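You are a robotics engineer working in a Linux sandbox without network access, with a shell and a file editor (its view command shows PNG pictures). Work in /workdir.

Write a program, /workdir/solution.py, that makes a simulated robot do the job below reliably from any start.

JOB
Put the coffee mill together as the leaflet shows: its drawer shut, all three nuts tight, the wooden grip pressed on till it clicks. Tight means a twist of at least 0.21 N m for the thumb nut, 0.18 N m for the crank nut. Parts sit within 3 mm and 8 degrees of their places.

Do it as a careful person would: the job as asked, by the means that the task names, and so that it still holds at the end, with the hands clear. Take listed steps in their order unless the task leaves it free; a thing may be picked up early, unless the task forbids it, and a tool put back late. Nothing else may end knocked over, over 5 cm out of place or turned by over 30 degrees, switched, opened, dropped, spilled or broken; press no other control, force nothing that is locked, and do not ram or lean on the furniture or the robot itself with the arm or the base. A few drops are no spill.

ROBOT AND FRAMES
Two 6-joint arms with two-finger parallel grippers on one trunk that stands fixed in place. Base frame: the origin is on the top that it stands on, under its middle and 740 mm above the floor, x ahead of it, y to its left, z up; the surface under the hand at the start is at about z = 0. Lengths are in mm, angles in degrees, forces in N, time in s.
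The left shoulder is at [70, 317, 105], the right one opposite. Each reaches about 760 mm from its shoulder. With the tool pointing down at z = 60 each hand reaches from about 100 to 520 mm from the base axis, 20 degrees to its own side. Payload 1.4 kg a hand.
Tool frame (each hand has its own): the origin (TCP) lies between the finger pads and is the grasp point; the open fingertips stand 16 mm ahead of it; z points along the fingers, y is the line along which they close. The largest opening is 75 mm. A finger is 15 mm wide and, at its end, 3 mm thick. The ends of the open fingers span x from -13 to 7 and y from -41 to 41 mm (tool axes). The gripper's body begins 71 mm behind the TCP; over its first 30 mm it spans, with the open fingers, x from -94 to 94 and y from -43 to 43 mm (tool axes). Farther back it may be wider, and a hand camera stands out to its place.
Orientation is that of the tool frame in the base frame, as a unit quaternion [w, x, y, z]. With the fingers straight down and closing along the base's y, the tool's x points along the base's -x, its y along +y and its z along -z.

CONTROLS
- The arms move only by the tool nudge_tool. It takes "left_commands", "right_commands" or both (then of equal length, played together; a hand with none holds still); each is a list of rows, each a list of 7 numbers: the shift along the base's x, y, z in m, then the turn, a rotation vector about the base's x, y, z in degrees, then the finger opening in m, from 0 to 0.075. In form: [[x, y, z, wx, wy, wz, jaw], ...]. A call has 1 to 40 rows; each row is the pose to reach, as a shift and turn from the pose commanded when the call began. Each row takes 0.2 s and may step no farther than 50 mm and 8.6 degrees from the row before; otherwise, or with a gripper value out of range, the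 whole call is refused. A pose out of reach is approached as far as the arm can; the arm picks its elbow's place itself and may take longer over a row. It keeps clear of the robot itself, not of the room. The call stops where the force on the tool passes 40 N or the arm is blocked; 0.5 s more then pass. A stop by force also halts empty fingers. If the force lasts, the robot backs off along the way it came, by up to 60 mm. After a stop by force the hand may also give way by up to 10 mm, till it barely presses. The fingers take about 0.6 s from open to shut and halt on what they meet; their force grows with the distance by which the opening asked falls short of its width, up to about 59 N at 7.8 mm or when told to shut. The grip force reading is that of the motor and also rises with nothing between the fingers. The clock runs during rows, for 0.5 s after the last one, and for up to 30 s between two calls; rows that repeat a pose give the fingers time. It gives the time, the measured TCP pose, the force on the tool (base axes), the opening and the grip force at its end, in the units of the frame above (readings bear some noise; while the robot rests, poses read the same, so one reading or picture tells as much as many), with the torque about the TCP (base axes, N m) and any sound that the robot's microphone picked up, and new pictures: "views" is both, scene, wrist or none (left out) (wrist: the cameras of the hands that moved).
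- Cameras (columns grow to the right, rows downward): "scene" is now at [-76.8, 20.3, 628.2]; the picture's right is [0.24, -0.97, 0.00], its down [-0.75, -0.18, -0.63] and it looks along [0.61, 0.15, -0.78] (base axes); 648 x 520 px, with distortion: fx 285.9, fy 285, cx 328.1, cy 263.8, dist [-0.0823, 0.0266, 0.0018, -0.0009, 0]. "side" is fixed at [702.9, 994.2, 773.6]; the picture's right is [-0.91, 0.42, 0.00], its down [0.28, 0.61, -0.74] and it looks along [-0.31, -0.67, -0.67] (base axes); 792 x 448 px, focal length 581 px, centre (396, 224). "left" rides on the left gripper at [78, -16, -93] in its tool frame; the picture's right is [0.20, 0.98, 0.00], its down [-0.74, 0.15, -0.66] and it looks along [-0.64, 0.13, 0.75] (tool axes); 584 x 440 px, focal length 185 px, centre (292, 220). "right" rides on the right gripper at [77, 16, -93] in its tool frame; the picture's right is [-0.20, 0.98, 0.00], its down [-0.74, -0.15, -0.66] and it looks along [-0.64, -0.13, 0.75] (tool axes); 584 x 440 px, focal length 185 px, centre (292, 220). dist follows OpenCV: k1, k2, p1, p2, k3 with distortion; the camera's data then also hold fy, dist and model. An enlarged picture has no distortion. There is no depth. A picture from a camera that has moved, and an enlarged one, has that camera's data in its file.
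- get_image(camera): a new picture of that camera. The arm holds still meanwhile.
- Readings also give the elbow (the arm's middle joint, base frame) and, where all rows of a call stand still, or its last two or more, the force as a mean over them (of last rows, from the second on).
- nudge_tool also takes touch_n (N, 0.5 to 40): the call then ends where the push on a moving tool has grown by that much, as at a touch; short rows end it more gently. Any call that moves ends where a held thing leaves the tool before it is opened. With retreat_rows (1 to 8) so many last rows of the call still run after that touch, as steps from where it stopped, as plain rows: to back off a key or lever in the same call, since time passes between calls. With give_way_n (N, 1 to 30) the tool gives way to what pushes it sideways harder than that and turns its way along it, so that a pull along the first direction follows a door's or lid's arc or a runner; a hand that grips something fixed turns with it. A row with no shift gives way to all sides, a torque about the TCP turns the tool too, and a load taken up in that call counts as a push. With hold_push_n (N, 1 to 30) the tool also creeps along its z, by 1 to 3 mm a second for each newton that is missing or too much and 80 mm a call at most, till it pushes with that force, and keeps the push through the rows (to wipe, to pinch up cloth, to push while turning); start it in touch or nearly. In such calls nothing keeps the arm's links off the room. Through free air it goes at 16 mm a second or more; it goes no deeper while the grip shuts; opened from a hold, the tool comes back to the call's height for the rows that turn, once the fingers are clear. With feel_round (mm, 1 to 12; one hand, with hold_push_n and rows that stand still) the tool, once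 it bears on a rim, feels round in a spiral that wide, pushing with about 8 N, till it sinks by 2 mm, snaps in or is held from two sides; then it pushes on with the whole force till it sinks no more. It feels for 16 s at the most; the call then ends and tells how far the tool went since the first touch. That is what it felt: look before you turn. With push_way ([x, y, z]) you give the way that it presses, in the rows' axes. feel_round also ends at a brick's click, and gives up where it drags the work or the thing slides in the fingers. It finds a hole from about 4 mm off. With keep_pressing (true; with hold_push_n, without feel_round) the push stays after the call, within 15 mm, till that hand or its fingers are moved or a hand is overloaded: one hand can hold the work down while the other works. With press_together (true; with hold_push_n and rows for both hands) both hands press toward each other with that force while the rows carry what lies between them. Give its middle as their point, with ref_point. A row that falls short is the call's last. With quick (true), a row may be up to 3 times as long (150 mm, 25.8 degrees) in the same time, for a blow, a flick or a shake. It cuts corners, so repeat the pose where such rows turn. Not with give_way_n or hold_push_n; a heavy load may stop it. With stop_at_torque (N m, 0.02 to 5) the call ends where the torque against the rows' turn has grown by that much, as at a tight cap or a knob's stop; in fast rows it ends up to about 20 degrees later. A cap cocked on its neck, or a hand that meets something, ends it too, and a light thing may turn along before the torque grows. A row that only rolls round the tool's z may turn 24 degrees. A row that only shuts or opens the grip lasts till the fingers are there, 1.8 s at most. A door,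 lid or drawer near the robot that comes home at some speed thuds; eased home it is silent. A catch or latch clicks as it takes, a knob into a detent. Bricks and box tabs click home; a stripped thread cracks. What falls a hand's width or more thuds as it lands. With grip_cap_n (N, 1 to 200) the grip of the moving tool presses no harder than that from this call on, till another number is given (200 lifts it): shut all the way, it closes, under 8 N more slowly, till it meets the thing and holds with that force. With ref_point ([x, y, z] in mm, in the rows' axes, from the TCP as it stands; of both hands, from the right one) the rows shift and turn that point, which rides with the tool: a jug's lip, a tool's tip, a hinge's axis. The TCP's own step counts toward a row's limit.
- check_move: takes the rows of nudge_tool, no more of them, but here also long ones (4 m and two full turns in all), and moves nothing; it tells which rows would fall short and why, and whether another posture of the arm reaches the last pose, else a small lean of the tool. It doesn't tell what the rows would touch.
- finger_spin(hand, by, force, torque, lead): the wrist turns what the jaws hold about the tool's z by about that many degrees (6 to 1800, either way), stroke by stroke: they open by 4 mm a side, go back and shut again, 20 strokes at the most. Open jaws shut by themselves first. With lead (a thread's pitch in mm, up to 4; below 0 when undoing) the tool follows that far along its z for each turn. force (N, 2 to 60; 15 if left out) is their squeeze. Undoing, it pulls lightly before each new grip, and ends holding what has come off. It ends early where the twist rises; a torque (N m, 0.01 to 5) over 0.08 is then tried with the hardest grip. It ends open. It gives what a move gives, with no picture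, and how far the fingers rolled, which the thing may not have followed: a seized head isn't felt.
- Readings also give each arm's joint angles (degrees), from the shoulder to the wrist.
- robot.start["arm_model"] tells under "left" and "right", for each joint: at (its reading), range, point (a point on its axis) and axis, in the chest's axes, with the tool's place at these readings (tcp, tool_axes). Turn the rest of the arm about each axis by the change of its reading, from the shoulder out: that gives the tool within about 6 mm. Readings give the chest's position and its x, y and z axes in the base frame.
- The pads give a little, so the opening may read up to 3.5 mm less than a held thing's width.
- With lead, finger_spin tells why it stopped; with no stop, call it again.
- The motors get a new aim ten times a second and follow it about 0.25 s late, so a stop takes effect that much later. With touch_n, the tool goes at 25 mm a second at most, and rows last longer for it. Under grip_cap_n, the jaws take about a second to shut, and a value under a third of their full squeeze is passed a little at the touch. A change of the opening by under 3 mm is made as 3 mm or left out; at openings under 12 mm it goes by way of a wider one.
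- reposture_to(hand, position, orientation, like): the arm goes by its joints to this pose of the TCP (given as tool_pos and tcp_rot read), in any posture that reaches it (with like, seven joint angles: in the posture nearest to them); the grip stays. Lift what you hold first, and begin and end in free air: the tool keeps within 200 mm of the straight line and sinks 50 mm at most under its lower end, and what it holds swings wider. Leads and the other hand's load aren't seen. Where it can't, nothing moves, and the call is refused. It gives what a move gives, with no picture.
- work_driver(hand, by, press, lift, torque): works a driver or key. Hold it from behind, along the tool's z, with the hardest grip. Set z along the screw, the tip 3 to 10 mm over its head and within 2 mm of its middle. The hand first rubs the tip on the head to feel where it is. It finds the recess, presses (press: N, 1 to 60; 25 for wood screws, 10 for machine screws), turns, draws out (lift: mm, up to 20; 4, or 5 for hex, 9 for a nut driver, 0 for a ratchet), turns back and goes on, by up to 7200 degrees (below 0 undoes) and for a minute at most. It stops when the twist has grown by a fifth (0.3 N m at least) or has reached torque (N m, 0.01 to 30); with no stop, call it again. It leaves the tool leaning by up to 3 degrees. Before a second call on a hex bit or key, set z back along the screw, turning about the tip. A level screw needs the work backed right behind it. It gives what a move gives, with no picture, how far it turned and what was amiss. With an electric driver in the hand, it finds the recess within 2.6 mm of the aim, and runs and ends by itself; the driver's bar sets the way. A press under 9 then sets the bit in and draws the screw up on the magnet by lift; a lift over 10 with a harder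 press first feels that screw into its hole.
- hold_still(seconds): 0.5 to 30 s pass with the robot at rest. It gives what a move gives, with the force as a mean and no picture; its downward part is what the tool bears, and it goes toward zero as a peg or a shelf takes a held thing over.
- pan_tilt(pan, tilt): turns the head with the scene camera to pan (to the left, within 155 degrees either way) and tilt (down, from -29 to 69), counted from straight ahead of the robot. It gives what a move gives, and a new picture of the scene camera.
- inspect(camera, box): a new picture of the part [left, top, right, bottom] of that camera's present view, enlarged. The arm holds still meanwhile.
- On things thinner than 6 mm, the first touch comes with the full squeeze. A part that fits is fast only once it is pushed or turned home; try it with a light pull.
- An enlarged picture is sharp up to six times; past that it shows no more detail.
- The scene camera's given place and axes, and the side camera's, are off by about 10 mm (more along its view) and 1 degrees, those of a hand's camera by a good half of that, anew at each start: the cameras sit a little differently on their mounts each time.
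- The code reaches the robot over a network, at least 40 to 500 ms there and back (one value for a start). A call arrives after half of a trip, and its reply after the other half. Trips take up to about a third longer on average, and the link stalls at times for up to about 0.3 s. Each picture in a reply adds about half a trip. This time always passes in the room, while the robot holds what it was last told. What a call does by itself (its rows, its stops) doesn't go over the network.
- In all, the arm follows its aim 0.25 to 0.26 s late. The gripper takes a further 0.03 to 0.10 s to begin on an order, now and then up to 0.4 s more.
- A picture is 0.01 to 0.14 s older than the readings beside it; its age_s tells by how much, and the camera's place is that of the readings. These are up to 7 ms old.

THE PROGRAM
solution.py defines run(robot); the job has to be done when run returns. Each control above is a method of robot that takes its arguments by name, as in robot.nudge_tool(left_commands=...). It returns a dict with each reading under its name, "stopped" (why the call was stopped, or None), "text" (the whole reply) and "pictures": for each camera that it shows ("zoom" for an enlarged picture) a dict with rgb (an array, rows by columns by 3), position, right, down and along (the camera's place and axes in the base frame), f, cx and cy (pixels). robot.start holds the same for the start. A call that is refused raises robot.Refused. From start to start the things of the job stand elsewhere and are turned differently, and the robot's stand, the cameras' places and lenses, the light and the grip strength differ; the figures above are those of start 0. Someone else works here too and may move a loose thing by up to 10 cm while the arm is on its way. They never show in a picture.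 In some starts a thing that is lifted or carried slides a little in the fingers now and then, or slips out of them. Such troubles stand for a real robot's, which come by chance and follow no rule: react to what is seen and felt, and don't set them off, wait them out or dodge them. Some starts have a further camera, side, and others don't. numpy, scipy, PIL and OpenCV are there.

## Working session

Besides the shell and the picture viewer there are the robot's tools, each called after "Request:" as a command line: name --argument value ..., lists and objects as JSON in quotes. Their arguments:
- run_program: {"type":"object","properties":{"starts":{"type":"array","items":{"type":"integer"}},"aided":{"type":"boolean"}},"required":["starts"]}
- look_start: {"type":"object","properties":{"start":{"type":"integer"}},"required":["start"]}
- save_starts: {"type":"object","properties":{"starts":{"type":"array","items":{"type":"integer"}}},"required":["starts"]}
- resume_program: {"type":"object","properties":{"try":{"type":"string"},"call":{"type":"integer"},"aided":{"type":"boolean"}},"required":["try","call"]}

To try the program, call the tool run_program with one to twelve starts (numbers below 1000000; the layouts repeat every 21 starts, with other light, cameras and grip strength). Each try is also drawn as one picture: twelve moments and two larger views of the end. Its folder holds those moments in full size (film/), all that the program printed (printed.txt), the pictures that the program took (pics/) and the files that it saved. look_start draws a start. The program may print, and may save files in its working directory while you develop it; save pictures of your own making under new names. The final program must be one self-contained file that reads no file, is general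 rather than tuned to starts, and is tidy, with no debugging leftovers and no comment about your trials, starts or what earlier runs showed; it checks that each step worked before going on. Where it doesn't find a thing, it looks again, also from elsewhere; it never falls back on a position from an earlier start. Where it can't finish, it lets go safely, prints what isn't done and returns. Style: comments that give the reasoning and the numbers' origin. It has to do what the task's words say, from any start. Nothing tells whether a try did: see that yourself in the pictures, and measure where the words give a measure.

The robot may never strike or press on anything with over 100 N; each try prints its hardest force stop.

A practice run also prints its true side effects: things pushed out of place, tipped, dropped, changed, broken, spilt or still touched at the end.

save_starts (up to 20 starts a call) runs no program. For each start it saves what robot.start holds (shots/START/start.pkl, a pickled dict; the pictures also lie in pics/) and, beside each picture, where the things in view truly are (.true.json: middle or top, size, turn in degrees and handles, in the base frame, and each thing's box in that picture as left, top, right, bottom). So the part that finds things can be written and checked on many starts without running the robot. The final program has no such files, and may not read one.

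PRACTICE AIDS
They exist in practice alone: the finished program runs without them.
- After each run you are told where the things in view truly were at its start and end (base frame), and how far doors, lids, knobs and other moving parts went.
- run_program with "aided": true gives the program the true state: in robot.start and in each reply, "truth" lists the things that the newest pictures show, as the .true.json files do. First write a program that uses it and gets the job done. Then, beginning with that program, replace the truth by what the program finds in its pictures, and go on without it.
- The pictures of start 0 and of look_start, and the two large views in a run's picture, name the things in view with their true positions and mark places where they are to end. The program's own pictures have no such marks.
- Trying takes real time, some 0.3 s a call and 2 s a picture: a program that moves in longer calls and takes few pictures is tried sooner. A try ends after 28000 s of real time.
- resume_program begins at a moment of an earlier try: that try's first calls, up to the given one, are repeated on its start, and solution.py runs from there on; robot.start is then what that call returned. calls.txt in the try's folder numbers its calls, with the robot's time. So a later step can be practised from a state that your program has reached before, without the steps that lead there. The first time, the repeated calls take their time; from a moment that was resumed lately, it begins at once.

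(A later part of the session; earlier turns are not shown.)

```bash
cd /workdir && cat src/l_hands.py
```

```text
# --------------------------------------------------------------------------------------
# Taking, moving and putting down.
# --------------------------------------------------------------------------------------

class Hands(Planner):
    def __init__(self, robot):
        super().__init__(robot)
        self.under_way = None

    def begin(self, way):
        """Give the way's arm, with the other one out of its way."""
        arm, self.under_way = self.arms[way.side], way
        self.park(arm.other, avoid=way.balls)
        for T in way.tight:
            if not arm.may_reach(T, way.grasp.opening):
                self.shunned.append((way.side, T, math.inf))
                raise Barred("the arm would meet the robot")
        return arm

    def vet(self, way):
        """Find out whether a way is barred before anything is picked up for it."""
        if way.tight:
            self.begin(way)

    def settle(self, arm, T, within=0.45, tries=6):
        """The joints stick and stop some 0.5 mm off, at random; nudge them till the TCP is at T."""
        for _ in range(tries):
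            if norm((T[:3, 3] - arm.T[:3, 3]) * (1, 1, 0.5)) < within:
                return
            arm.trim(0.7)
            arm.play([arm.command_for(T)] * 2)

    def sink(self, arm, T, speed=25):
        """Lower the hand to T. Gives whether it got there: the joints' friction alone leaves it
        up to 1.2 mm short, and beyond that the arm bears on something with 3 N for each mm."""
        arm.line(T, speed=speed, rest=1)
        if 1.0 < arm.T[2, 3] - T[2, 3] < 2.0:
            arm.line(shifted(T, -1.5 * Z), speed=speed, rest=1)
        return arm.T[2, 3] - T[2, 3] < 1.0

    def come_in(self, arm, T, via):
        """The last of the way to a grasp, after the hand's droop has been made good."""
        arm.trim()
        arm.line(via, T, speed=60, rest=1)
        # Friction alone leaves it up to 5 mm off, but then one nudge helps.
        if norm(arm.T[:3, 3] - T[:3, 3]) < 7:
            self.settle(arm, T, 0.9, 1)
        if norm(arm.T[:3, 3] - T[:3, 3]) > 3.5:
            arm.line(via, speed=60)
            raise Trouble("the fingers meet something")
        self.settle(arm, T, 0.9, 1)

    def close_on(self, arm, grasp, what, back=None, **options):
        """The pads give, so the opening reads about a millimetre under the width."""
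        arm.grip(0, **options)
        if abs(arm.gap - grasp.width + 1) > 3:
            arm.grip(grasp.opening)
            arm.line(backed_off(arm.aimed, 30) if back is None else back, speed=60)
            raise Trouble(f"the fingers missed the {what}")

    def approach(self, arm, thing, way, distance=40):
        """Come near a thing on the table and look at it. Gives the way's goal as the hand's camera has it."""
        self.travel(arm, backed_off(way.goal @ way.grasp.tool, distance), way.grasp.opening)
        seen = self.sight_loose(thing, arm.side)
        if seen is None:
            self.forget(thing)
            raise Trouble(f"the {thing.kind.name} isn't where it was")
        before, T = thing.T, levelled(thing.kind, seen[1].T, thing.T)
        thing.lying, thing.doubt = shifted(T, (before - T)[2, 3] * Z), 3.0
        distance, angle = apart(before, thing.lying)
        if distance > 20 + thing.kind.radius / 5 or angle > 15:
            raise Trouble(f"the {thing.kind.name} has been moved")
        return T @ inv(before) @ way.goal

    def take_thing(self, thing, way):
        arm, grasp = self.begin(way), way.grasp
        seen = self.approach(arm, thing, way)
        T = seen @ grasp.tool
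        self.come_in(arm, T, backed_off(T, 20))
        self.close_on(arm, grasp, thing.kind.name)
        # Closing, the pads have centred it between them.
        hold = inv(arm.T) @ seen
        arm.held, arm.grasp, thing.holder = thing, grasp, arm
        arm.hold = shifted(hold, -(hold @ grasp.tool)[1, 3] * Y)
        arm.line(shifted(arm.aimed, 40 * Z) if thing.kind is SPINDLE else backed_off(arm.aimed, 32), speed=60, rest=1)
        arm.trim()
        self.check_hold(arm)

    @staticmethod
    def check_grip(arm):
        if arm.gap < arm.grasp.width - 4.5:
            raise Trouble(f"the {arm.held.kind.name} has slipped out")

    def check_hold(self, arm):
        """See that the thing is still in the fingers, and how."""
        self.check_grip(arm)
        return self.sight_held(arm) or self.sight_held(arm, slip=3)

    def let_go(self, arm, seat=None, more=10):
        thing = arm.held
        thing.seat, thing.holder, arm.held = seat, None, None
        arm.grip(min(75, arm.grasp.width + more))

    def put_down(self, way):
        arm = self.begin(way)
        thing = arm.held
        self.travel(arm, backed_off(way.goal @ inv(arm.hold), 30))
        arm.trim()
        self.check_hold(arm)
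        T = way.goal @ inv(arm.hold)
        arm.line(shifted(T, 5 * Z), speed=60)
        self.sink(arm, shifted(T, 0.5 * Z))
        thing.lying = levelled(thing.kind, thing.T, way.goal)
        thing.lying, thing.doubt = shifted(thing.lying, (way.goal - thing.lying)[2, 3] * Z), 3.0
        self.let_go(arm, more=14)
        arm.line(backed_off(arm.aimed, 35))
        arm.trim()

    def rake(self, thing, way):
        """Draw or push a thing along the table, and see how far it has come."""
        arm = self.begin(way)
        T = self.approach(arm, thing, way, 30) @ way.grasp.tool
        arm.trim()
        arm.line(shifted(T, 8 * Z), speed=40, rest=1)
        self.settle(arm, shifted(T, 8 * Z), 0.7, 3)
        arm.line(T, speed=20, rest=1)
        arm.line(shifted(T, way.extra), speed=25)
        arm.line(backed_off(shifted(T, way.extra), 30), rest=1)
        thing.lying, thing.doubt = shifted(thing.lying, way.extra / 2), 10.0
        seen = self.sight_loose(thing, arm.side)
        if seen:
            self.lay(thing, *seen)
        else:
            self.forget(thing)
            raise Trouble(f"the {thing.kind.name} was lost from sight")

    def clear(self, way, keep_out=None, depth=0):
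        """Move the first loose thing out of a way."""
        if depth > 2:
            raise Trouble("too much is in the way")
        self.shift(way.blockers[0], (), way.balls if keep_out is None else np.vstack([way.balls, keep_out]), depth + 1)

    def shift(self, thing, wanted=(), keep_out=None, depth=0):
        """Make one move toward having a thing where a wanted way can take it, or else out of the way."""
        judge = Judge(self, [thing])
        holds = ranked(way for side in SIDES for grasp in GRASPS[thing.kind] + SHIFTS.get(thing.kind, [])
                       for way in judge.picks(thing.kind, thing.T, side, grasp)[:1])
        way = holds[0] if holds else self.rake_way(thing) or self.push_way(thing)
        if way is None:
            raise Trouble(f"the {thing.kind.name} is out of reach")
        if way.blockers:
            return self.clear(way, keep_out, depth)
        if not holds:
            return self.rake(thing, way)
        # A few of each arm's holds are enough to choose from.
        holds = [hold for side in SIDES for hold in [hold for hold in holds if hold.side == side and not hold.blockers][:4]]
        plan = self.put_aside_way(thing, holds, wanted, keep_out) or self.put_aside_way(thing, holds, (), keep_out)
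        if plan is None:
            raise Trouble(f"there is no room for the {thing.kind.name}")
        self.vet(plan[1])
        self.take_thing(thing, plan[0])
        return self.put_down(plan[1])

    def put_away(self, arm):
        """Put what the hand holds down on a free spot."""
        hold = Way(arm.side, Grasp(arm.grasp.width, inv(arm.hold)), None, 0, None, [])
        plan = self.put_aside_way(arm.held, [hold])
        if plan is None:
            raise Trouble(f"there is no room for the {arm.held.kind.name}")
        self.put_down(plan[1])

    def fetch(self, kind, find_ways):
        """Get a part into a hand such that one of the ways to put it on is open. Gives that way."""
        for _ in range(14):
            ways = find_ways()
            if not ways:
                raise Trouble(f"no hand can put the {kind.name} on")
            arm = next((arm for arm in self.arms.values() if arm.held), None)
            if arm:
                way = best(way for way in ways if way.side == arm.side and way.grasp is arm.grasp and arm.held.kind is kind)
                if way:
                    self.begin(way)
                    return way
                self.put_away(arm)
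            things = [thing for thing in self.things if thing.kind is kind and thing.seat is None]
            if ways[0].blockers and ways[0].blockers[0] not in things:
                self.clear(ways[0])
                continue
            # Putting it down and taking it anew is worth 12 points of a way's score.
            good = [way for way in ways if set(way.blockers) <= set(things) and (way.score > ways[0].score - 12 or kind is SPINDLE)]
            options = [(way.score + pick.score, thing, way, pick) for thing in things for judge in [Judge(self, [thing])]
                       for way in good for pick in judge.picks(kind, thing.T, way.side, way.grasp)[:1]]
            if options:
                _, thing, way, pick = max(options, key=lambda option: option[0])
                if not pick.blockers:
                    self.vet(way)
                    self.take_thing(thing, pick)
                    self.begin(way)
                    return way
                if thing.in_block:
                    self.clear(pick)
                    continue
            thing = min(things, key=lambda thing: norm(thing.middle - ARM_FOOT[ways[0].side]))
            if thing.in_block:
                raise Trouble("no hand reaches both the spindle and the case")
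            self.shift(thing, good[:6] or ways[:1])
        raise Trouble(f"the {kind.name} couldn't be brought to hand")

    def slide_case(self, way):
        """The case drags with some 12 N, which bends the soft wrist by 10 degrees. So it goes by short
        steps, each aimed past its goal by most of what the joints are lagging."""
        arm, grasp = self.begin(way), way.grasp
        self.travel(arm, shifted(self.bearings.case() @ grasp.tool, 35 * Z), grasp.opening)
        self.find_case(arm.side)
        T = self.bearings.case() @ grasp.tool
        self.come_in(arm, T, shifted(T, 15 * Z))
        self.close_on(arm, grasp, CASE.name)
        hold = inv(arm.T) @ self.bearings.case()
        try:
            for _ in range(70):
                now = arm.T @ hold
                now = flat(*now[:2, 3], yaw_of(now))
                self.bearings.forget_case(now, 6, 5)
                distance, angle = apart(now, way.goal)
                if distance < 5 and angle < 3 or arm.gap < grasp.width - 6:
                    break
                wanted = solve_arm(arm.side, between(now, way.goal, min(1, 12 / (distance + 1e-6), 5 / (angle + 1e-6))) @ inv(hold))
                aimed = solve_arm(arm.side, arm.aim)
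                if wanted is None or aimed is None:
                    break
                aim = forward(arm.side, aimed + 0.9 * (wanted - arm.true_q))
                arm.play([between(arm.aim, aim, share) for share in (1 / 3, 2 / 3, 1)], pressing=True)
        finally:
            arm.line(arm.T, rest=1)
            arm.grip(grasp.opening)
            arm.line(shifted(arm.aimed, 35 * Z), rest=1)
            arm.trim()
        if not self.find_case(arm.side):
            self.park(arm)
            if not self.find_case("scene"):
                raise Trouble("the case was lost from sight")

    def place_case(self, *needs):
        """Have the case stand where the last of these needs is met; if it has to move, preferably an earlier one."""
        for _ in range(20):
            if needs[-1](self.bearings.case()):
                return
            way = next(filter(None, map(self.case_move, needs)), None)
            if way is None:
                raise Trouble("there is no place for the case at which the hands can work")
            judge = Judge(self)
            for _ in range(12):
                way.blockers = judge.in_the_way(way.balls)[0]
                if not way.blockers:
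                    self.slide_case(way)
                    break
                self.clear(way)
                judge = Judge(self)
        raise Trouble("the case couldn't be brought within reach")
```

```bash
cd /workdir && cat src/m_mill.py | head -260
```

```text
# --------------------------------------------------------------------------------------
# Putting the mill together. Each step may be begun again after any trouble.
# --------------------------------------------------------------------------------------

class Thread:
    """A nut runs down freely for about `turns` turns. It is then tightened to `torque` N m."""

    def __init__(self, pitch, turns, torque):
        self.pitch, self.turns, self.torque = pitch, turns, torque


# Over 0.55 N m a thumb nut would turn the case. The crank nut takes up to 0.25 just to level the crank.
THREADS = {THUMB_NUT: Thread(1.25, 6.1, 0.28), CRANK_NUT: Thread(1.0, 6.4, 0.33)}


class Mill(Hands):
    def seated(self, kind, stud=None):
        """The part of this kind that is on the mill, or on that stud; else None."""
        return next((thing for thing in self.things if thing.kind is kind and thing.seat is not None
                     and (stud is None or thing.seat[0, 3] * stud > 0)), None)

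    @property
    def crank(self):
        """The way that the crank points, in the case's frame."""
        return yaw_of(self.the(CRANK).seat)

    def feel_in(self, arm, P):
        """Lower the held part to where it is let go; P is its pose when seated. The wrist is too soft
        to slide a part about, so it is dabbed down where the hole most likely is, and each miss rules
        out what lies around. Gives P as it was felt."""
        kind, fitting = arm.held.kind, FITTINGS[arm.held.kind]
        ticks = np.arange(-20, 21) * 0.35
        grid = np.stack(np.meshgrid(ticks, ticks, 0, indexing="ij"), -1)[:, :, 0]
        offsets, higher = grid @ rz(heading(arm.T[:3, 1]) - 90).T, 0.0

        def tool(P, height):
            return shifted(P, (height + higher - fitting.seat) * Z) @ inv(arm.hold)

        def height():
            return arm.held.T[2, 3] - P[2, 3] + fitting.seat - higher

        for gate in fitting.gates:
            # The pads leave less doubt across the fingers than along them.
            belief = (1 + ((grid / (4.5 if kind is SPINDLE else 3, 1.8, 1)) ** 2).sum(2)) ** -3
            floor = max(gate - 7, fitting.release)
            for dab, twist in enumerate(itertools.cycle(fitting.twists if gate == fitting.gates[-1] else (0,))):
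                landed = offsets.reshape(-1, 3)[ndimage.gaussian_filter(belief, fitting.capture / 0.7).argmax()]
                aim = shifted(P, landed) @ flat(0, 0, twist)
                if dab or gate == fitting.gates[0]:
                    # Coming from above, the joints have taken up their play before the last step.
                    arm.line(tool(aim, gate + 8), tool(aim, gate + 3), speed=40, rest=1)
                    self.settle(arm, tool(aim, gate + 3), max(0.5, fitting.capture / 2.5), 3)
                    landed = (arm.held.T - P)[:3, 3] * (1, 1, 0)
                if self.sink(arm, tool(aim, gate - 3)):
                    self.sink(arm, tool(aim, floor))
                self.check_grip(arm)
                if height() < floor + 2.2:
                    break
                if dab == 17:
                    raise Trouble(f"the {kind.name} doesn't go on")
                belief *= 1 - 0.85 * np.exp(-(((offsets - landed) ** 2).sum(2) / fitting.capture ** 2) ** 2)
                higher = min(higher + max(height() - gate, 0), 4)
                arm.line(tool(aim, gate + 5), speed=40)
            P = aim
        if floor > fitting.release:
            self.sink(arm, tool(P, fitting.release), 40)
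        if height() > fitting.release + 3:
            raise Trouble(f"the {kind.name} sticks on its way")
        return P

    def rise(self, arm, by):
        arm.trim()
        while by > 5 and slack(arm.side, shifted(arm.aimed, by * Z)) < -3:
            by -= 3
        arm.line(shifted(arm.aimed, max(by, 1) * Z), speed=70, rest=1)

    def put_on(self, kind, find_ways):
        """Fetch a part, put it on and open the fingers. Gives the way in which that was done."""
        way, fitting = self.fetch(kind, find_ways), FITTINGS[kind]
        arm = self.arms[way.side]
        self.travel(arm, shifted(self.bearings.case() @ way.goal, (fitting.hover - fitting.seat) * Z) @ inv(arm.hold))
        arm.trim()
        self.check_hold(arm)
        if not self.find_case(arm.side):
            self.find_case("scene")
        P = self.bearings.case() @ way.goal
        if kind is SPINDLE:
            self.sight_tilt(arm)
        top = self.sight_spindle(arm.side) if kind in (CRANK, CRANK_NUT) else None
        if top is not None:
            P = pose(top + (fitting.seat - SPINDLE_TOP) * Z, P[:3, :3])
        if kind is GRIP:
            self.sight_crank(arm.side)
            P = pose(apply(self.the(CRANK).T, (CRANK_THROW, 0, 10)), P[:3, :3])
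        try:
            P = inv(self.bearings.case()) @ self.feel_in(arm, P)
        except Trouble:
            self.rise(arm, fitting.hover - arm.held.T[2, 3])
            raise
        # A nut rests where its thread begins, and the grip where it begins to bind.
        self.let_go(arm, shifted(P, (fitting.release - fitting.seat) * Z) if kind in (*THREADS, GRIP) else pose(way.goal[:3, 3], P[:3, :3]))
        return way

    def fit(self, kind, find_ways=None):
        """Put on a part that needs no fastening, and see that it has got to its seat."""
        fitting = FITTINGS[kind]
        if not self.seated(kind):
            arm = self.arms[self.put_on(kind, find_ways or (lambda: self.fitting_ways(kind, self.bearings.case()))).side]
            self.rise(arm, fitting.hover - fitting.release)
            self.check_seat(self.seated(kind), arm)

    def check_seat(self, thing, arm):
        self.sight_seated(thing, arm.side, (1, 1, 2), (1, 1, 2))

    def fit_crank(self):
        """Of the four ways in which it fits the spindle's square, one in which the nut can be tightened is liked best."""
        C, first = self.bearings.case(), yaw_of(self.the(SPINDLE).seat)
        worth = {crank: max((way.extra for way in self.crank_nut_ways(C, crank)), default=0) / 4 for crank in first + np.arange(0, 360, 90)}

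        def find_ways():
            ways = []
            for crank, bonus in worth.items():
                for way in self.fitting_ways(CRANK, self.bearings.case(), [seat_of(CRANK, crank)]):
                    way.score += bonus
                    ways.append(way)
            return ranked(ways)

        self.fit(CRANK, find_ways)

    def set_crank(self, seat):
        grip = self.seated(GRIP)
        if grip:
            grip.seat = seat @ inv(self.the(CRANK).seat) @ grip.seat
        self.the(CRANK).seat = seat

    def sight_crank(self, name):
        """It turns freely, and droops by some 4 degrees until its nut is tight."""
        for turn in (5, 20):
            fit = self.sight_seated(self.the(CRANK), name, 1.0, (2, 2, turn))
            if fit:
                self.set_crank(inv(self.bearings.case()) @ fit.T)
                return True
        return False

    def reach_crank(self, way):
        """Bring the open fingers around the crank's pin or grip. Gives the arm."""
        arm, point, self.under_way = self.arms[way.side], way.grasp.tool[:3, 3], way
        T = way.goal @ way.grasp.tool
        self.travel(arm, T @ pose((0, 0, -40)), max(way.grasp.opening, 34))
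        self.sight_crank(arm.side)
        moved = apply(self.the(CRANK).T, point) - T[:3, 3]
        if norm(moved) > 15:
            raise Trouble("the crank has turned")
        self.come_in(arm, shifted(T, moved), shifted(T, moved) @ pose((0, 0, -25)))
        return arm

    def leave_crank(self, arm, opening):
        arm.grip(max(opening, 34))
        arm.line(arm.aimed @ pose((0, 0, -35)), speed=70, rest=1)
        arm.trim()

    def swing_crank(self, goals, before):
        """Turn the crank till it points the nearest of these ways."""
        for _ in range(8):
            turns = sorted((wrap(goal - self.crank) for goal in goals), key=abs)
            if abs(turns[0]) < 4:
                return
            grasps = KNOB_GRASPS if self.seated(GRIP) else PIN_GRASPS
            way = next(filter(None, (self.swing_way(self.crank, turn, grasps, before) for turn in turns)), None)
            if way is None:
                break
            self.begin(way)
            arm = self.reach_crank(way)
            self.close_on(arm, way.grasp, CRANK.name, arm.aimed @ pose((0, 0, -35)))
            droop = (arm.aimed - way.goal @ way.grasp.tool)[2, 3] * Z
            try:
                arm.line(*(shifted(T, droop) for T in way.extra), speed=70, rest=1)
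                self.set_crank(flat(0, 0, way.turn) @ self.the(CRANK).seat)
            finally:
                self.leave_crank(arm, way.grasp.opening)
            self.sight_crank(arm.side)
        raise Trouble("the crank can't be turned to where it is wanted")

    def screw(self, nut, way, helper=None):
        """Turn a nut clockwise, stroke by stroke, till it is tight. The open fingers are around it."""
        arm, thread, fitting = self.arms[way.side], THREADS[nut.kind], FITTINGS[nut.kind]
        width, end = way.grasp.width, way.extra / 2
        P, angle, stalled = pose(nut.T[:3, 3], (self.bearings.case() @ way.goal)[:3, :3]), 0.0, False

        def arc(first, last, step):
            # The hand sinks with the thread, and bears down by up to 0.7 mm more so that the thread takes.
            turns = np.linspace(first, last, math.ceil(abs(last - first) / step) + 1)
            return [arm.command_for(P @ flat(0, 0, turn, (turn - end) / way.extra * (sinking + 0.7)) @ way.grasp.tool) for turn in turns]

        limit = nut.turned + 360 * (thread.turns + 3)
        while nut.turned < limit:
            sinking = min(thread.pitch * way.extra / 360, P[2, 3] - fitting.seat)
            back = [arm.aim] * 2 + arc(angle, end, 17)[1:] + arc(end, end, 1) * 3
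            jaws = [width + 9] * (len(back) - 2) + [width - 9] * 2
            if nut.turned + way.extra < 360 * (thread.turns - 0.8):
                forth, tight = arc(end, -end, 15)[1:], False
                arm.play(back + forth, jaws + [width - 9] * len(forth), quick=True)
            else:
                # A stop comes 0.25 s late, in which the torque grows by 0.016 N m a degree; so these strokes are slow.
                arm.play(back, jaws, quick=True)
                tight = bool(arm.play(arc(end, end - 36, 3)[1:] if stalled else arc(end, -end, 7)[1:], stop_at_torque=thread.torque)["stopped"])
            if abs(arm.gap - width + 1) > 3.5:
                raise Trouble(f"the fingers lost the {nut.kind.name}")
            angle = yaw_of(inv(P) @ arm.T @ inv(way.grasp.tool))
            nut.turned += end - angle
            self.stroked(nut, arm, helper, tight, angle)
            # It is tight when a fresh grip can't take it any farther either.
            if tight and stalled:
                return
            stalled = tight
            # Where the nut has drawn the hand, there its axis lies.
            P = shifted(P, 0.4 * (arm.T - arm.aimed)[:3, 3] * (1, 1, 0) - sinking * (end - angle) / way.extra * Z)
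            nut.seat[2, 3] = P[2, 3]
            # The nut levels the crank, which lifts its pin; the other hand goes along.
            if helper and abs((helper.T - helper.aimed)[2, 3]) > 1.2:
                helper.play([shifted(helper.aim, (helper.T - helper.aimed)[2, 3] * Z)])
        raise Trouble(f"the {nut.kind.name} doesn't get tight")

    def stroked(self, *a):
        pass

    def fasten(self, kind, find_ways, stud=None):
        """Put a nut on and tighten it."""
        def middle():
            return pose(self.seated(kind, stud).T[:3, 3], (self.bearings.case() @ way.goal)[:3, :3]) @ way.grasp.tool

        if self.seated(kind, stud):
            way = best(find_ways())
            if way is None or way.blockers:
                raise Trouble(f"no hand can turn the {kind.name}")
            arm, T = self.begin(way), middle()
            self.travel(arm, shifted(T, 22 * Z), way.grasp.opening)
            self.come_in(arm, T, shifted(T, 12 * Z))
        else:
            way = self.put_on(kind, find_ways)
        arm, nut, helper = self.arms[way.side], self.seated(kind, stud), None
        try:
            if way.helper:
                helper = self.reach_crank(way.helper)
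                self.close_on(helper, way.helper.grasp, CRANK.name, helper.aimed @ pose((0, 0, -35)))
            self.under_way = way
            self.screw(nut, way, helper)
        finally:
            arm.trim()
            arm.grip(way.grasp.width + 10)
            arm.line(middle(), speed=200)
            self.rise(arm, 24)
            if helper and helper.jaw == 0:
                self.leave_crank(helper, 34)
        nut.seat[2, 3] = FITTINGS[kind].seat
        self.check_seat(nut, arm)

    def fasten_thumb_nut(self, stud):
```

```bash
cd /workdir && cat src/m_mill.py | tail -n +261
```

```text
        self.fasten(THUMB_NUT, lambda: self.thumb_nut_ways(self.bearings.case(), stud), stud)

    def turn_crank_till(self, suits, before):
        """Swing the crank, unless it points a way that suits already."""
        if not suits(self.crank):
            nearest = sorted(self.crank + np.arange(-165, 181, 15), key=lambda crank: abs(crank - self.crank))
            # A way suits only with 15 degrees to spare, since the swing isn't exact.
            goals = list(itertools.islice((crank for crank in nearest if suits(crank) and suits(crank + 15 * np.sign(crank - self.crank))), 1))
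            if goals:
                self.swing_crank([goals[0] + 7 * np.sign(goals[0] - self.crank)], before)

    def fasten_crank_nut(self):
        def find_ways(crank=None):
            return self.crank_nut_ways(self.bearings.case(), self.crank if crank is None else crank)

        self.sight_crank("scene")
        if not any(arm.held for arm in self.arms.values()):
            self.turn_crank_till(lambda crank: any(way.extra >= 60 for way in find_ways(crank)), CRANK_NUT)
        self.fasten(CRANK_NUT, find_ways)
        self.set_crank(seat_of(CRANK, self.crank))

    def fit_grip(self):
        """The soft wrist can't press it on, so the jaws squeeze it down against the crank's underside."""
        self.sight_crank("scene")
        if not self.seated(GRIP):
            if not any(arm.held for arm in self.arms.values()):
                self.turn_crank_till(lambda crank: self.grip_ways(self.bearings.case(), crank), GRIP)
            arm = self.arms[self.put_on(GRIP, lambda: self.grip_ways(self.bearings.case(), self.crank)).side]
            self.rise(arm, 30)
        way = best(self.crank_grasp_ways(self.bearings.case(), self.crank, SQUEEZES, None))
        if way is None:
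            raise Trouble("no hand can press the grip on")
        self.begin(way)
        arm = self.reach_crank(way)
        try:
            clicked = "click" in arm.play([arm.aim] * 5, 0)["text"]
            height = arm.gap
        finally:
            self.leave_crank(arm, 75)
        if not clicked and abs(height - way.grasp.width + 1) > 1.5:
            raise Trouble("the grip doesn't click home")
        self.the(GRIP).seat = seat_of(GRIP, self.crank)

    def insert_drawer(self):
        """Its back end is set on the plinth's ledge, which is level with the opening's floor, and pushed in."""
        if self.seated(DRAWER):
            return
        way = self.fetch(DRAWER, lambda: self.drawer_ways(self.bearings.case()))
        arm = self.arms[way.side]

        def tool(aside, out, up):
            return self.bearings.case() @ DRAWER_SEAT @ pose((aside, -out, up)) @ inv(arm.hold)

        self.travel(arm, tool(0, 104, 30))
        arm.trim()
        self.check_hold(arm)
        if not self.find_case(arm.side):
            self.find_case("scene")
        # It may hang a little askew in the fingers, so the ledge is felt for.
        arm.line(tool(0, 104, 6), speed=40)
        self.sink(arm, tool(0, 104, -2))
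        ledge = arm.held.T[2, 3] - DRAWER_SEAT[2, 3]
        # The opening leaves 2.8 mm on either side, and 4.6 above.
        for aside, up in ((0, 2), (2.5, 2), (-2.5, 2), (0, 4.5), (0, -0.5), (5, 2), (-5, 2)):
            up += ledge
            arm.line(tool(aside, 104, up + 2), tool(aside, 104, up), speed=40, rest=1)
            self.settle(arm, tool(aside, 104, up), 0.9, 2)
            for out in (90, 82, way.extra):
                T = tool(aside, out, up if out > 80 else max(up / 2, 0))
                arm.line(T, speed=35, rest=1)
                if abs((T - arm.T)[:3, 3] @ self.bearings.case()[:3, 1]) > 4.5:
                    break
            else:
                self.check_grip(arm)
                # More than half out, it tips over the plinth's edge till its back end meets the opening's top.
                self.let_go(arm, turned(DRAWER_SEAT @ pose((0, -way.extra, 0)), 4.5 * (way.extra > 50) * X, vec(0, -79.7, 14)))
                arm.line(backed_off(arm.aimed, 35), speed=70, rest=1)
                arm.trim()
                return
            arm.line(tool(aside, 104, up + 1), speed=40)
        self.rise(arm, 30)
        raise Trouble("the drawer doesn't go in")

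    def sight_drawer(self, *names):
        """Measure how far it stands out, with the first of these cameras that sees both it and the case."""
        drawer = self.the(DRAWER)
        for name in filter(self.find_case, names):
            for out in (4, 18):
                fit = self.sight_seated(drawer, name, (2, out, 1.2), (2, 0.3, 1.5))
                if fit:
                    drawer.seat = inv(self.bearings.case()) @ fit.T
                    return True
        return False

    @property
    def drawer_out(self):
        return (DRAWER_SEAT - self.the(DRAWER).seat)[1, 3]

    def shut_drawer(self):
        drawer = self.the(DRAWER)
        way = best(self.shutting_ways(self.bearings.case(), self.drawer_out))
        if way is None:
            raise Trouble("no hand can shut the drawer")
        for _ in range(4):
            if way.blockers:
                self.clear(way)
                way.blockers = Judge(self).in_the_way(way.balls)[0]
        arm, grasp = self.begin(way), way.grasp
        # Shut fingers come down 5 mm before the knob.
        at_knob = pose((0, 0 if grasp.width else -5, 0)) @ grasp.tool
        self.travel(arm, backed_off(drawer.T @ at_knob, 35), grasp.opening)
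        self.sight_drawer(arm.side, "scene")
        T, out = pose(apply(drawer.T, at_knob[:3, 3]), (self.bearings.case() @ at_knob)[:3, :3]), self.drawer_out
        self.come_in(arm, T, backed_off(T, 18))
        # It is lifted level first. 3 mm past its place takes up the joints' friction and doesn't yet move the case.
        level, near, home = (self.bearings.case() @ DRAWER_SEAT @ pose((0, -left, 1)) @ grasp.tool for left in (out, min(out, 6), -3))
        try:
            # A hard grip would wedge it in its opening, and push the case away.
            if grasp.width:
                self.close_on(arm, grasp, "drawer's knob", grip_cap_n=14)
            arm.line(level, near, speed=40)
            arm.line(home, speed=15, rest=2)
            drawer.seat = DRAWER_SEAT
        finally:
            arm.grip(grasp.opening, grip_cap_n=200)
            arm.line(backed_off(shifted(arm.T, -3 * self.bearings.case()[:3, 1]), 35), speed=60, rest=1)
        # Unseen, it counts as shut only if it was nearly so before this push.
        if self.drawer_out > 1.8 if self.sight_drawer(arm.side, "scene") else out > 5:
            raise Trouble("the drawer isn't home")

    def recover(self):
        """After a trouble: take fresh readings, and give up for lost what has left the fingers."""
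        for arm in self.arms.values():
            arm.trim()
            arm.play([arm.aim])
            if arm.held and arm.gap < arm.grasp.width - 4.5:
                self.things.remove(arm.held)
                arm.held = None

    def insist(self, step, *arguments):
        """Try a step up to six times. A way that went wrong is liked less after that."""
        troubles = bars = 0
        while True:
            self.under_way = None
            try:
                if troubles:
                    self.recover()
                if step != self.survey:
                    self.check_things()
                while True:
                    try:
                        return step(*arguments)
                    except Barred as bar:
                        self.troubled(bar)
                        bars += 1
                        if bars > 60:
                            raise
            except Trouble as trouble:
                print(f"Trouble: {trouble}")
                self.troubled(trouble)
                troubles += 1
                if troubles == 6:
                    raise
                if self.under_way:
                    self.shunned.append((self.under_way.side, self.under_way.tool, math.inf if self.under_way.tight and "meet" in str(trouble) else 6))

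    def troubled(self, trouble):
        pass

    def steps(self):
        # A slide isn't exact, so its goal has to suit with something to spare.
        def roomy(C):
            return self.suits_mill(C, 70)

        def suits_both(C):
            return self.suits_drawer(C) and roomy(C)

        return [("find the parts", self.survey),
                ("make way for the drawer", self.place_case, suits_both, self.suits_drawer),
                ("put the drawer in", self.insert_drawer),
                ("shut the drawer", self.shut_drawer),
                ("bring the case within reach", self.place_case, roomy, self.suits_mill),
                *((f"put the {kind.name} on", self.fit, kind) for kind in (BURR, SPINDLE, WASHER, CONE, SLEEVE, HOPPER)),
                ("tighten the first thumb nut", self.fasten_thumb_nut, -STUD_OUT),
                ("tighten the second thumb nut", self.fasten_thumb_nut, STUD_OUT),
                *((f"put the {kind.name} on", self.fit, kind) for kind in (COVER, GRIND_RING, LOCK_RING)),
                ("put the crank arm on", self.fit_crank),
                ("tighten the crank nut", self.fasten_crank_nut),
                ("press the wooden grip on", self.fit_grip)]

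    def stand_clear(self):
        """Put down whatever is held, and draw both hands back."""
        for arm in self.arms.values():
            try:
                self.recover()
                if arm.held:
                    self.put_away(arm)
                self.park(arm)
            except Trouble as trouble:
                print(f"The {arm.side} hand couldn't be cleared: {trouble}")


def run(robot):
    mill = Mill(robot)
    steps = mill.steps()
    try:
        while steps:
            mill.insist(*steps[0][1:])
            print("Done:", steps.pop(0)[0])
    except Trouble:
        print("Not done:", "; ".join(step[0] for step in steps))
    mill.stand_clear()
```

```bash
cd /workdir && cat tmp/sim13.txt | tail -30 | cut -c1-220; cat tmp/fake.py | head -150
```

```text
      take wooden grip (right lean 86 sc -3 ) [145. 230.]
   TROUBLE the arm would meet the robot ['fit_grip', 'put_on', 'fetch', 'shift', 'take_thing', 'take_thing', 'begin']
      take wooden grip (left lean 86 sc -1 ) [145. 230.]
   TROUBLE the arm would meet the robot ['fit_grip', 'put_on', 'fetch', 'shift', 'take_thing', 'take_thing', 'begin']
      take wooden grip (left lean 86 sc 0 ) [145. 230.]
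   TROUBLE the arm would meet the robot ['fit_grip', 'put_on', 'fetch', 'shift', 'take_thing', 'take_thing', 'begin']
      take wooden grip (left lean 86 sc -4 ) [145. 230.]
   TROUBLE the arm would meet the robot ['fit_grip', 'put_on', 'fetch', 'shift', 'take_thing', 'take_thing', 'begin']
      take wooden grip (left lean 86 sc -1 ) [145. 230.]
   TROUBLE the arm would meet the robot ['fit_grip', 'put_on', 'fetch', 'shift', 'take_thing', 'take_thing', 'begin']
      take wooden grip (left lean 86 sc -6 ) [145. 230.]
   TROUBLE the arm would meet the robot ['fit_grip', 'put_on', 'fetch', 'shift', 'take_thing', 'take_thing', 'begin']
      take wooden grip (left lean 86 sc -9 ) [145. 230.]
   TROUBLE the arm would meet the robot ['fit_grip', 'put_on', 'fetch', 'shift', 'take_thing', 'take_thing', 'begin']
      take wooden grip (right lean 87 sc -6 ) [145. 230.]
   TROUBLE the arm would meet the robot ['fit_grip', 'put_on', 'fetch', 'shift', 'take_thing', 'take_thing', 'begin']
      take wooden grip (left lean 86 sc -10 ) [145. 230.]
   TROUBLE the arm would meet the robot ['fit_grip', 'put_on', 'fetch', 'shift', 'take_thing', 'take_thing', 'begin']
      RAKE wooden grip (right lean 61 sc 15 ) [145. 230.] [22.5  38.97  0.  ]
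   TROUBLE the arm would meet the robot ['fit_grip', 'put_on', 'fetch', 'shift', 'rake', 'rake', 'begin']
      RAKE wooden grip (left lean 84 sc 14 ) [145. 230.] [34.47 28.93  0.  ]
      take wooden grip (left lean 86 sc -5 ) [162.24 244.46]
   TROUBLE the arm would meet the robot ['fit_grip', 'put_on', 'fetch', 'shift', 'take_thing', 'take_thing', 'begin']
   TROUBLE the wooden grip is out of reach ['fit_grip', 'put_on', 'fetch', 'shift']
   TROUBLE the wooden grip is out of reach ['fit_grip', 'put_on', 'fetch', 'shift']
   TROUBLE the wooden grip is out of reach ['fit_grip', 'put_on', 'fetch', 'shift']
   TROUBLE the wooden grip is out of reach ['fit_grip', 'put_on', 'fetch', 'shift']
   TROUBLE the wooden grip is out of reach ['fit_grip', 'put_on', 'fetch', 'shift']
   TROUBLE the wooden grip is out of reach ['fit_grip', 'put_on', 'fetch', 'shift']
FAILED press the wooden grip on the wooden grip is out of reach
import dev,json,sys,time,glob,os,pickle,numpy as np
g=dev.load(*[os.path.basename(f)[:-3] for f in sorted(glob.glob('/workdir/src/[a-w]_*.py'))]); globals().update(g)
src=open('/workdir/src/x_dev.py').read(); exec(src[src.index('NAMES='):src.index('def true_pose')])
L=json.load(open('/workdir/layouts.json'))
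```

```bash
cd /workdir && cat src/j_grasps.py && cat tmp/why.py
```

```text
# --------------------------------------------------------------------------------------
# How each part can be gripped, and how it goes on.
# --------------------------------------------------------------------------------------

class Grasp:
    """The tool's pose in a part's frame, the width between the pads, and how much it is disliked."""

    def __init__(self, width, tool, cost=0.0, opening=None):
        self.width, self.tool, self.cost = width, tool, cost
        self.opening = min(75.0, width + 16) if opening is None else opening


def pinch(width, low, depth, lean, facing=0.0, point=(0, 0), cost=0.0):
    """The fingertips go down to `low`; the pads bear on `depth` mm above that, over `point`."""
    R = tool_rot(facing, lean)
    # The pad's middle line runs 19 degrees off the tool's z, and the tip is 11 mm wide.
    beyond = min(depth / 2 * math.tan(math.radians(lean - 19)), 10)
    tip = vec(*point, low + 5.5 * abs(math.sin(math.radians(lean)))) + beyond * along(facing)
    return Grasp(width, pose(tip - R @ FINGER_TIP, R), cost + max(-lean, 0) / 10 + max(lean - 45, 0) / 10)


def pinch_at(width, point, lean, facing=0.0, cost=0.0):
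    """A point is taken in the middle of the pads, 7 mm from their tips."""
    R = tool_rot(facing, lean)
    return Grasp(width, pose(point - R @ (-2, 0, FINGER_TIP[2] - 7), R), cost)


def clear_of(kind, grasps):
    """The grasps in which nothing but the pads touches the part."""
    blocks = placed_blocks(kind.blocks, np.eye(4))

    def clear(grasp, gap):
        balls = hand_balls(gap, vec(78, 0, -93))
        return gaps_to(blocks, np.c_[apply(grasp.tool, balls[:, :3]), balls[:, 3]]).min() > 0.3

    return [grasp for grasp in grasps if clear(grasp, grasp.width + 2) and clear(grasp, grasp.opening)]


# Above the spindle the arm needs a lean of 35 or more. Past 48 the camera meets the table,
# unless the fingertips stay higher. Much lean also reaches farthest; leaning back reaches nearest.
LEANS = (-33, -20, 0, 15, 28, 35, 41, 47)
ROUND = range(0, 360, 15)
GRASPS = {kind: [pinch(*numbers, lean) for lean in LEANS] for kind, numbers in (
    (WASHER, (19, 1.5, 6)), (CONE, (24, 1.5, 4)), (SLEEVE, (18, 8, 14)), (THUMB_NUT, (28.8, 5, 8)), (COVER, (58, 8.5, 7)),
    (GRIND_RING, (37, 2, 9)), (LOCK_RING, (26, 1.5, 6)), (CRANK_NUT, (27.4, 4, 10)), (BURR, (35.4, 10, 10)))}
GRASPS[COVER].append(pinch(58, 10, 4, 50, cost=2))
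GRASPS[BURR].append(pinch(35.4, 13, 6, 51, cost=2))
GRASPS[SPINDLE] = [pinch(6, low, 25, lean, cost=abs(lean - 25) / 10) for low in (52, 72) for lean in (-10, 10, 25, 40, 55, 70)]
GRASPS[HOPPER] = clear_of(HOPPER, [pinch(57, low, depth, lean, facing, cost=cost) for facing in range(0, 180, 15) for low, depth, leans, cost in (
    (25, 20, (15, 35, 45, 54), 0), (35, 20, (0, 45, 59), 1), (46, 9, (64,), 3)) for lean in leans])
GRASPS[CRANK] = clear_of(CRANK, [pinch(14, 1.5, 8, lean, facing, (32, 0)) for facing in (0, 180) for lean in LEANS]
                         + [pinch(23.8, 2.5, 10, lean, facing, cost=3) for facing in ROUND for lean in (0, 35, 46)]
                         + [pinch(8, 13, 12, lean, facing, (CRANK_THROW, 0), 9) for facing in ROUND for lean in (20, 50)])
# The grip lies on its side, so the lean on the mill is that on the table and 85 more.
GRASPS[GRIP] = ([pinch_at(24, (0, 0, 10), lean) for lean in (55, 65, 75, 85, 100, 115, 130)]
                + [pinch_at(24, (0, 0, 10), -lean, 180) for lean in (50, 65, 80, 95, 115)])
# The drawer goes in held across its box or, less firmly, by its front.
GRASPS[DRAWER] = clear_of(DRAWER, [pinch(55, 18, 15, lean, facing, (0, y), y / 10) for lean in (-20, 0, 20, 35, 45, 52)
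                                   for facing in (90, 270) for y in (14, 24, 34, 46)]
                          + [pinch(7.8, 37, 6, lean, facing, (0, -3.8), 6) for lean in (-15, 0, 15, 30, 45, 57) for facing in (0, 180)])
# Grasps that only serve to put a part elsewhere: the drawer by whichever end is in reach, the grip by its ends.
SHIFTS = {DRAWER: clear_of(DRAWER, [pinch(55, 24, 10, lean, facing, (0, y), 7) for lean in (45, 55) for facing in (90, 270) for y in (60, 82)]
                           + [pinch(width, low, 7, lean, facing + turn, point, 12) for lean in (45, 55) for turn in (0, 180) for width, low, facing, point in (
                               (7.8, 34, 0, (-22, -3.8)), (7.8, 34, 0, (22, -3.8)), (3.4, 26, 0, (0, 94.3)), (18.5, 19, 90, (0, -24)))]),
          GRIP: [Grasp(38, inv(GRIP.stances[0]) @ pinch(38, 7, 12, lean, facing, (19, 0)).tool, 8, 50) for lean in LEANS for facing in (90, 270)]}
# It is shut by the knob: pinched, or else pushed with the side of the shut fingers.
DRAWER_SHUTS = (clear_of(DRAWER, [pinch(18.5, 19, 8, lean, facing, (0, -24)) for lean in (-25, -12, 0, 15, 40, 52) for facing in (90, 270)])
                + [Grasp(0, pinch(0, 17, 10, lean, facing, (0, -33.5)).tool, 6, 0) for lean in (-15, 0, 20, 35, 48) for facing in (0, 180)])
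# The case can't be lifted. It is slid, pinched between the burr's recess and the top's edge.
CASE_GRASPS = [pinch(41.2, 82.5, 6, lean, facing, (0, y)) for lean in (-15, 0, 15, 30, 42, 52) for facing in (0, 180) for y in (-39.2, 39.2)]
# In the crank's frame: holding its pin, turning it by the grip, and squeezing the grip on against its underside.
PIN_GRASPS = [pinch_at(8, (CRANK_THROW, 0, 23), lean, facing) for lean in (50, 70, 90) for facing in ROUND]
KNOB_GRASPS = [pinch_at(27, (CRANK_THROW, 0, 34), lean, facing) for lean in (50, 70, 90) for facing in ROUND]
SQUEEZES = [Grasp(48, pose((CRANK_THROW, 0, 26), tool_rot(facing, 90) @ rz(roll)) @ pose((3, 0, -3)), opening=75) for facing in ROUND for roll in (-90, 90)]
# Holes by which a thing out of reach can be raked in: their middles and radii.
HOOKS = {kind: [((0, 0, kind.height), 4.8)] for kind in (WASHER, THUMB_NUT, COVER, GRIND_RING, LOCK_RING)}
HOOKS.update({BURR: [((0, 0, BURR.height), 13.9)], CRANK: [((0, 0, 13.6), 4)], HOPPER: [((x, 0, 5.2), 4.9) for x in (-STUD_OUT, STUD_OUT)]})


def likes(kind, T=None):
    """The turns about its own axis that leave a part as it was; none count while it lies on its side."""
    lying = T is not None and 45 < tilt_of(T) < 135
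    return [pose(R=rz(turn)) for turn in ([0] if lying else range(0, 360, kind.period or 15))]


def backed_off(T, distance):
    """The pose from which the tool comes in: between straight above and straight behind."""
    return shifted(T, distance * unit(2 * Z - T[:3, 2]))


class Fitting:
    """How a part goes on; all heights are those of its bottom. It ends at `seat`, may catch at the
    `gates` unless it is within `capture` mm, and is let go at `release`. Where its turn matters,
    a miss is also answered with the `twists`."""

    def __init__(self, seat, gates, capture, release=None, twists=(0,), hover=None):
        self.seat, self.gates, self.capture, self.twists = seat, gates, capture, twists
        self.release = seat if release is None else release
        self.hover = gates[0] + 12 if hover is None else hover


SPINDLE_TOP, SQUARE_END = SPINDLE_FOOT + SPINDLE_LENGTH, SPINDLE_FOOT + SQUARE_TOP
DRAWER_SEAT = pose((0, -54.9, 14))
# The first three rings slide the last of their way, since the hand can't follow them down the spindle.
FITTINGS = {BURR: Fitting(HEX_FLOOR, [CASE_TOP], 1.3, twists=(0, 0, 3, -3)),
            SPINDLE: Fitting(SPINDLE_FOOT, [HEX_FLOOR], 1.3, hover=114),
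            WASHER: Fitting(85, [SPINDLE_TOP, SQUARE_END], 3, 140),
            CONE: Fitting(93, [SPINDLE_TOP, SQUARE_END], 3, 140),
            SLEEVE: Fitting(115, [SPINDLE_TOP, SQUARE_END], 3, 135),
            HOPPER: Fitting(CASE_TOP, [STUD_TOP], 1.6, twists=(0, 0, 1.5, -1.5), hover=SPINDLE_TOP + 8),
            THUMB_NUT: Fitting(94.6, [STUD_TOP], 1.5, 102.3),
            COVER: Fitting(142, [SPINDLE_TOP, SQUARE_END, 147.3], 2.5),
            GRIND_RING: Fitting(158, [SPINDLE_TOP, SQUARE_END], 3, 159.5),
            LOCK_RING: Fitting(170, [SPINDLE_TOP, SQUARE_END], 3, 171.5),
            CRANK: Fitting(178, [SPINDLE_TOP, SQUARE_END], 1.2, twists=(0, 0, 14, -14, 30, -30)),
            CRANK_NUT: Fitting(191.4, [SPINDLE_TOP], 1.5, 198),
            GRIP: Fitting(188, [206], 1.4, 194)}


def seat_of(kind, crank=0.0, stud=0.0):
    """A part's place in the case's frame, when the crank points that way."""
    if kind is DRAWER:
        return DRAWER_SEAT
    T = flat(stud, 0, crank if kind in (CRANK, GRIP) else 0, FITTINGS[kind].seat)
    return T @ pose((CRANK_THROW, 0, 0)) if kind is GRIP else T


def mill_blocks(C, before, crank=0.0):
    """The case at C with the parts that go on before this one. The thumb nuts hide beside the hopper."""
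    kinds = itertools.takewhile(lambda kind: kind is not before, [DRAWER, *FITTINGS])
    return [placed_blocks(CASE.blocks, C)] + [placed_blocks(kind.blocks, C @ seat_of(kind, crank)) for kind in kinds if kind is not THUMB_NUT]
import sys; argv=sys.argv[1:]; sys.argv=sys.argv[:1]
from tmp.sim import *
def why(b,thing,grasps=None,n=3):
    J=Judge(b,[thing]); out=[]
    for side in SIDES:
        res=[]
        for gi,gr in enumerate(grasps or GRASPS[thing.kind]):
            for turn in likes(thing.kind,thing.T):
                tool=thing.T@turn@gr.tool; ps=[tool,backed_off(tool,40)]; sl=min(slack(side,T) for T in ps)
                if sl<1: res.append((-200+sl,gi,'slack')); continue
                gs=[J.rooms[side].gaps(q,J.rooms[side].balls(q,gr.opening)) for q in [solve_arm(side,T) for T in ps]]; gp=np.min(gs,0)
                res.append((round(gp.min(),1),gi,'ball %d/%d'%(gp.argmin(),len(gp)),round(heading(-tool[:3,0]))))
        print('  ',side,sorted(res,key=lambda r:-r[0])[:n])
def upto(k,n):
    b=Fake(k)
    for st in b.steps()[:n]: b.insist(*st[1:])
    return b
```

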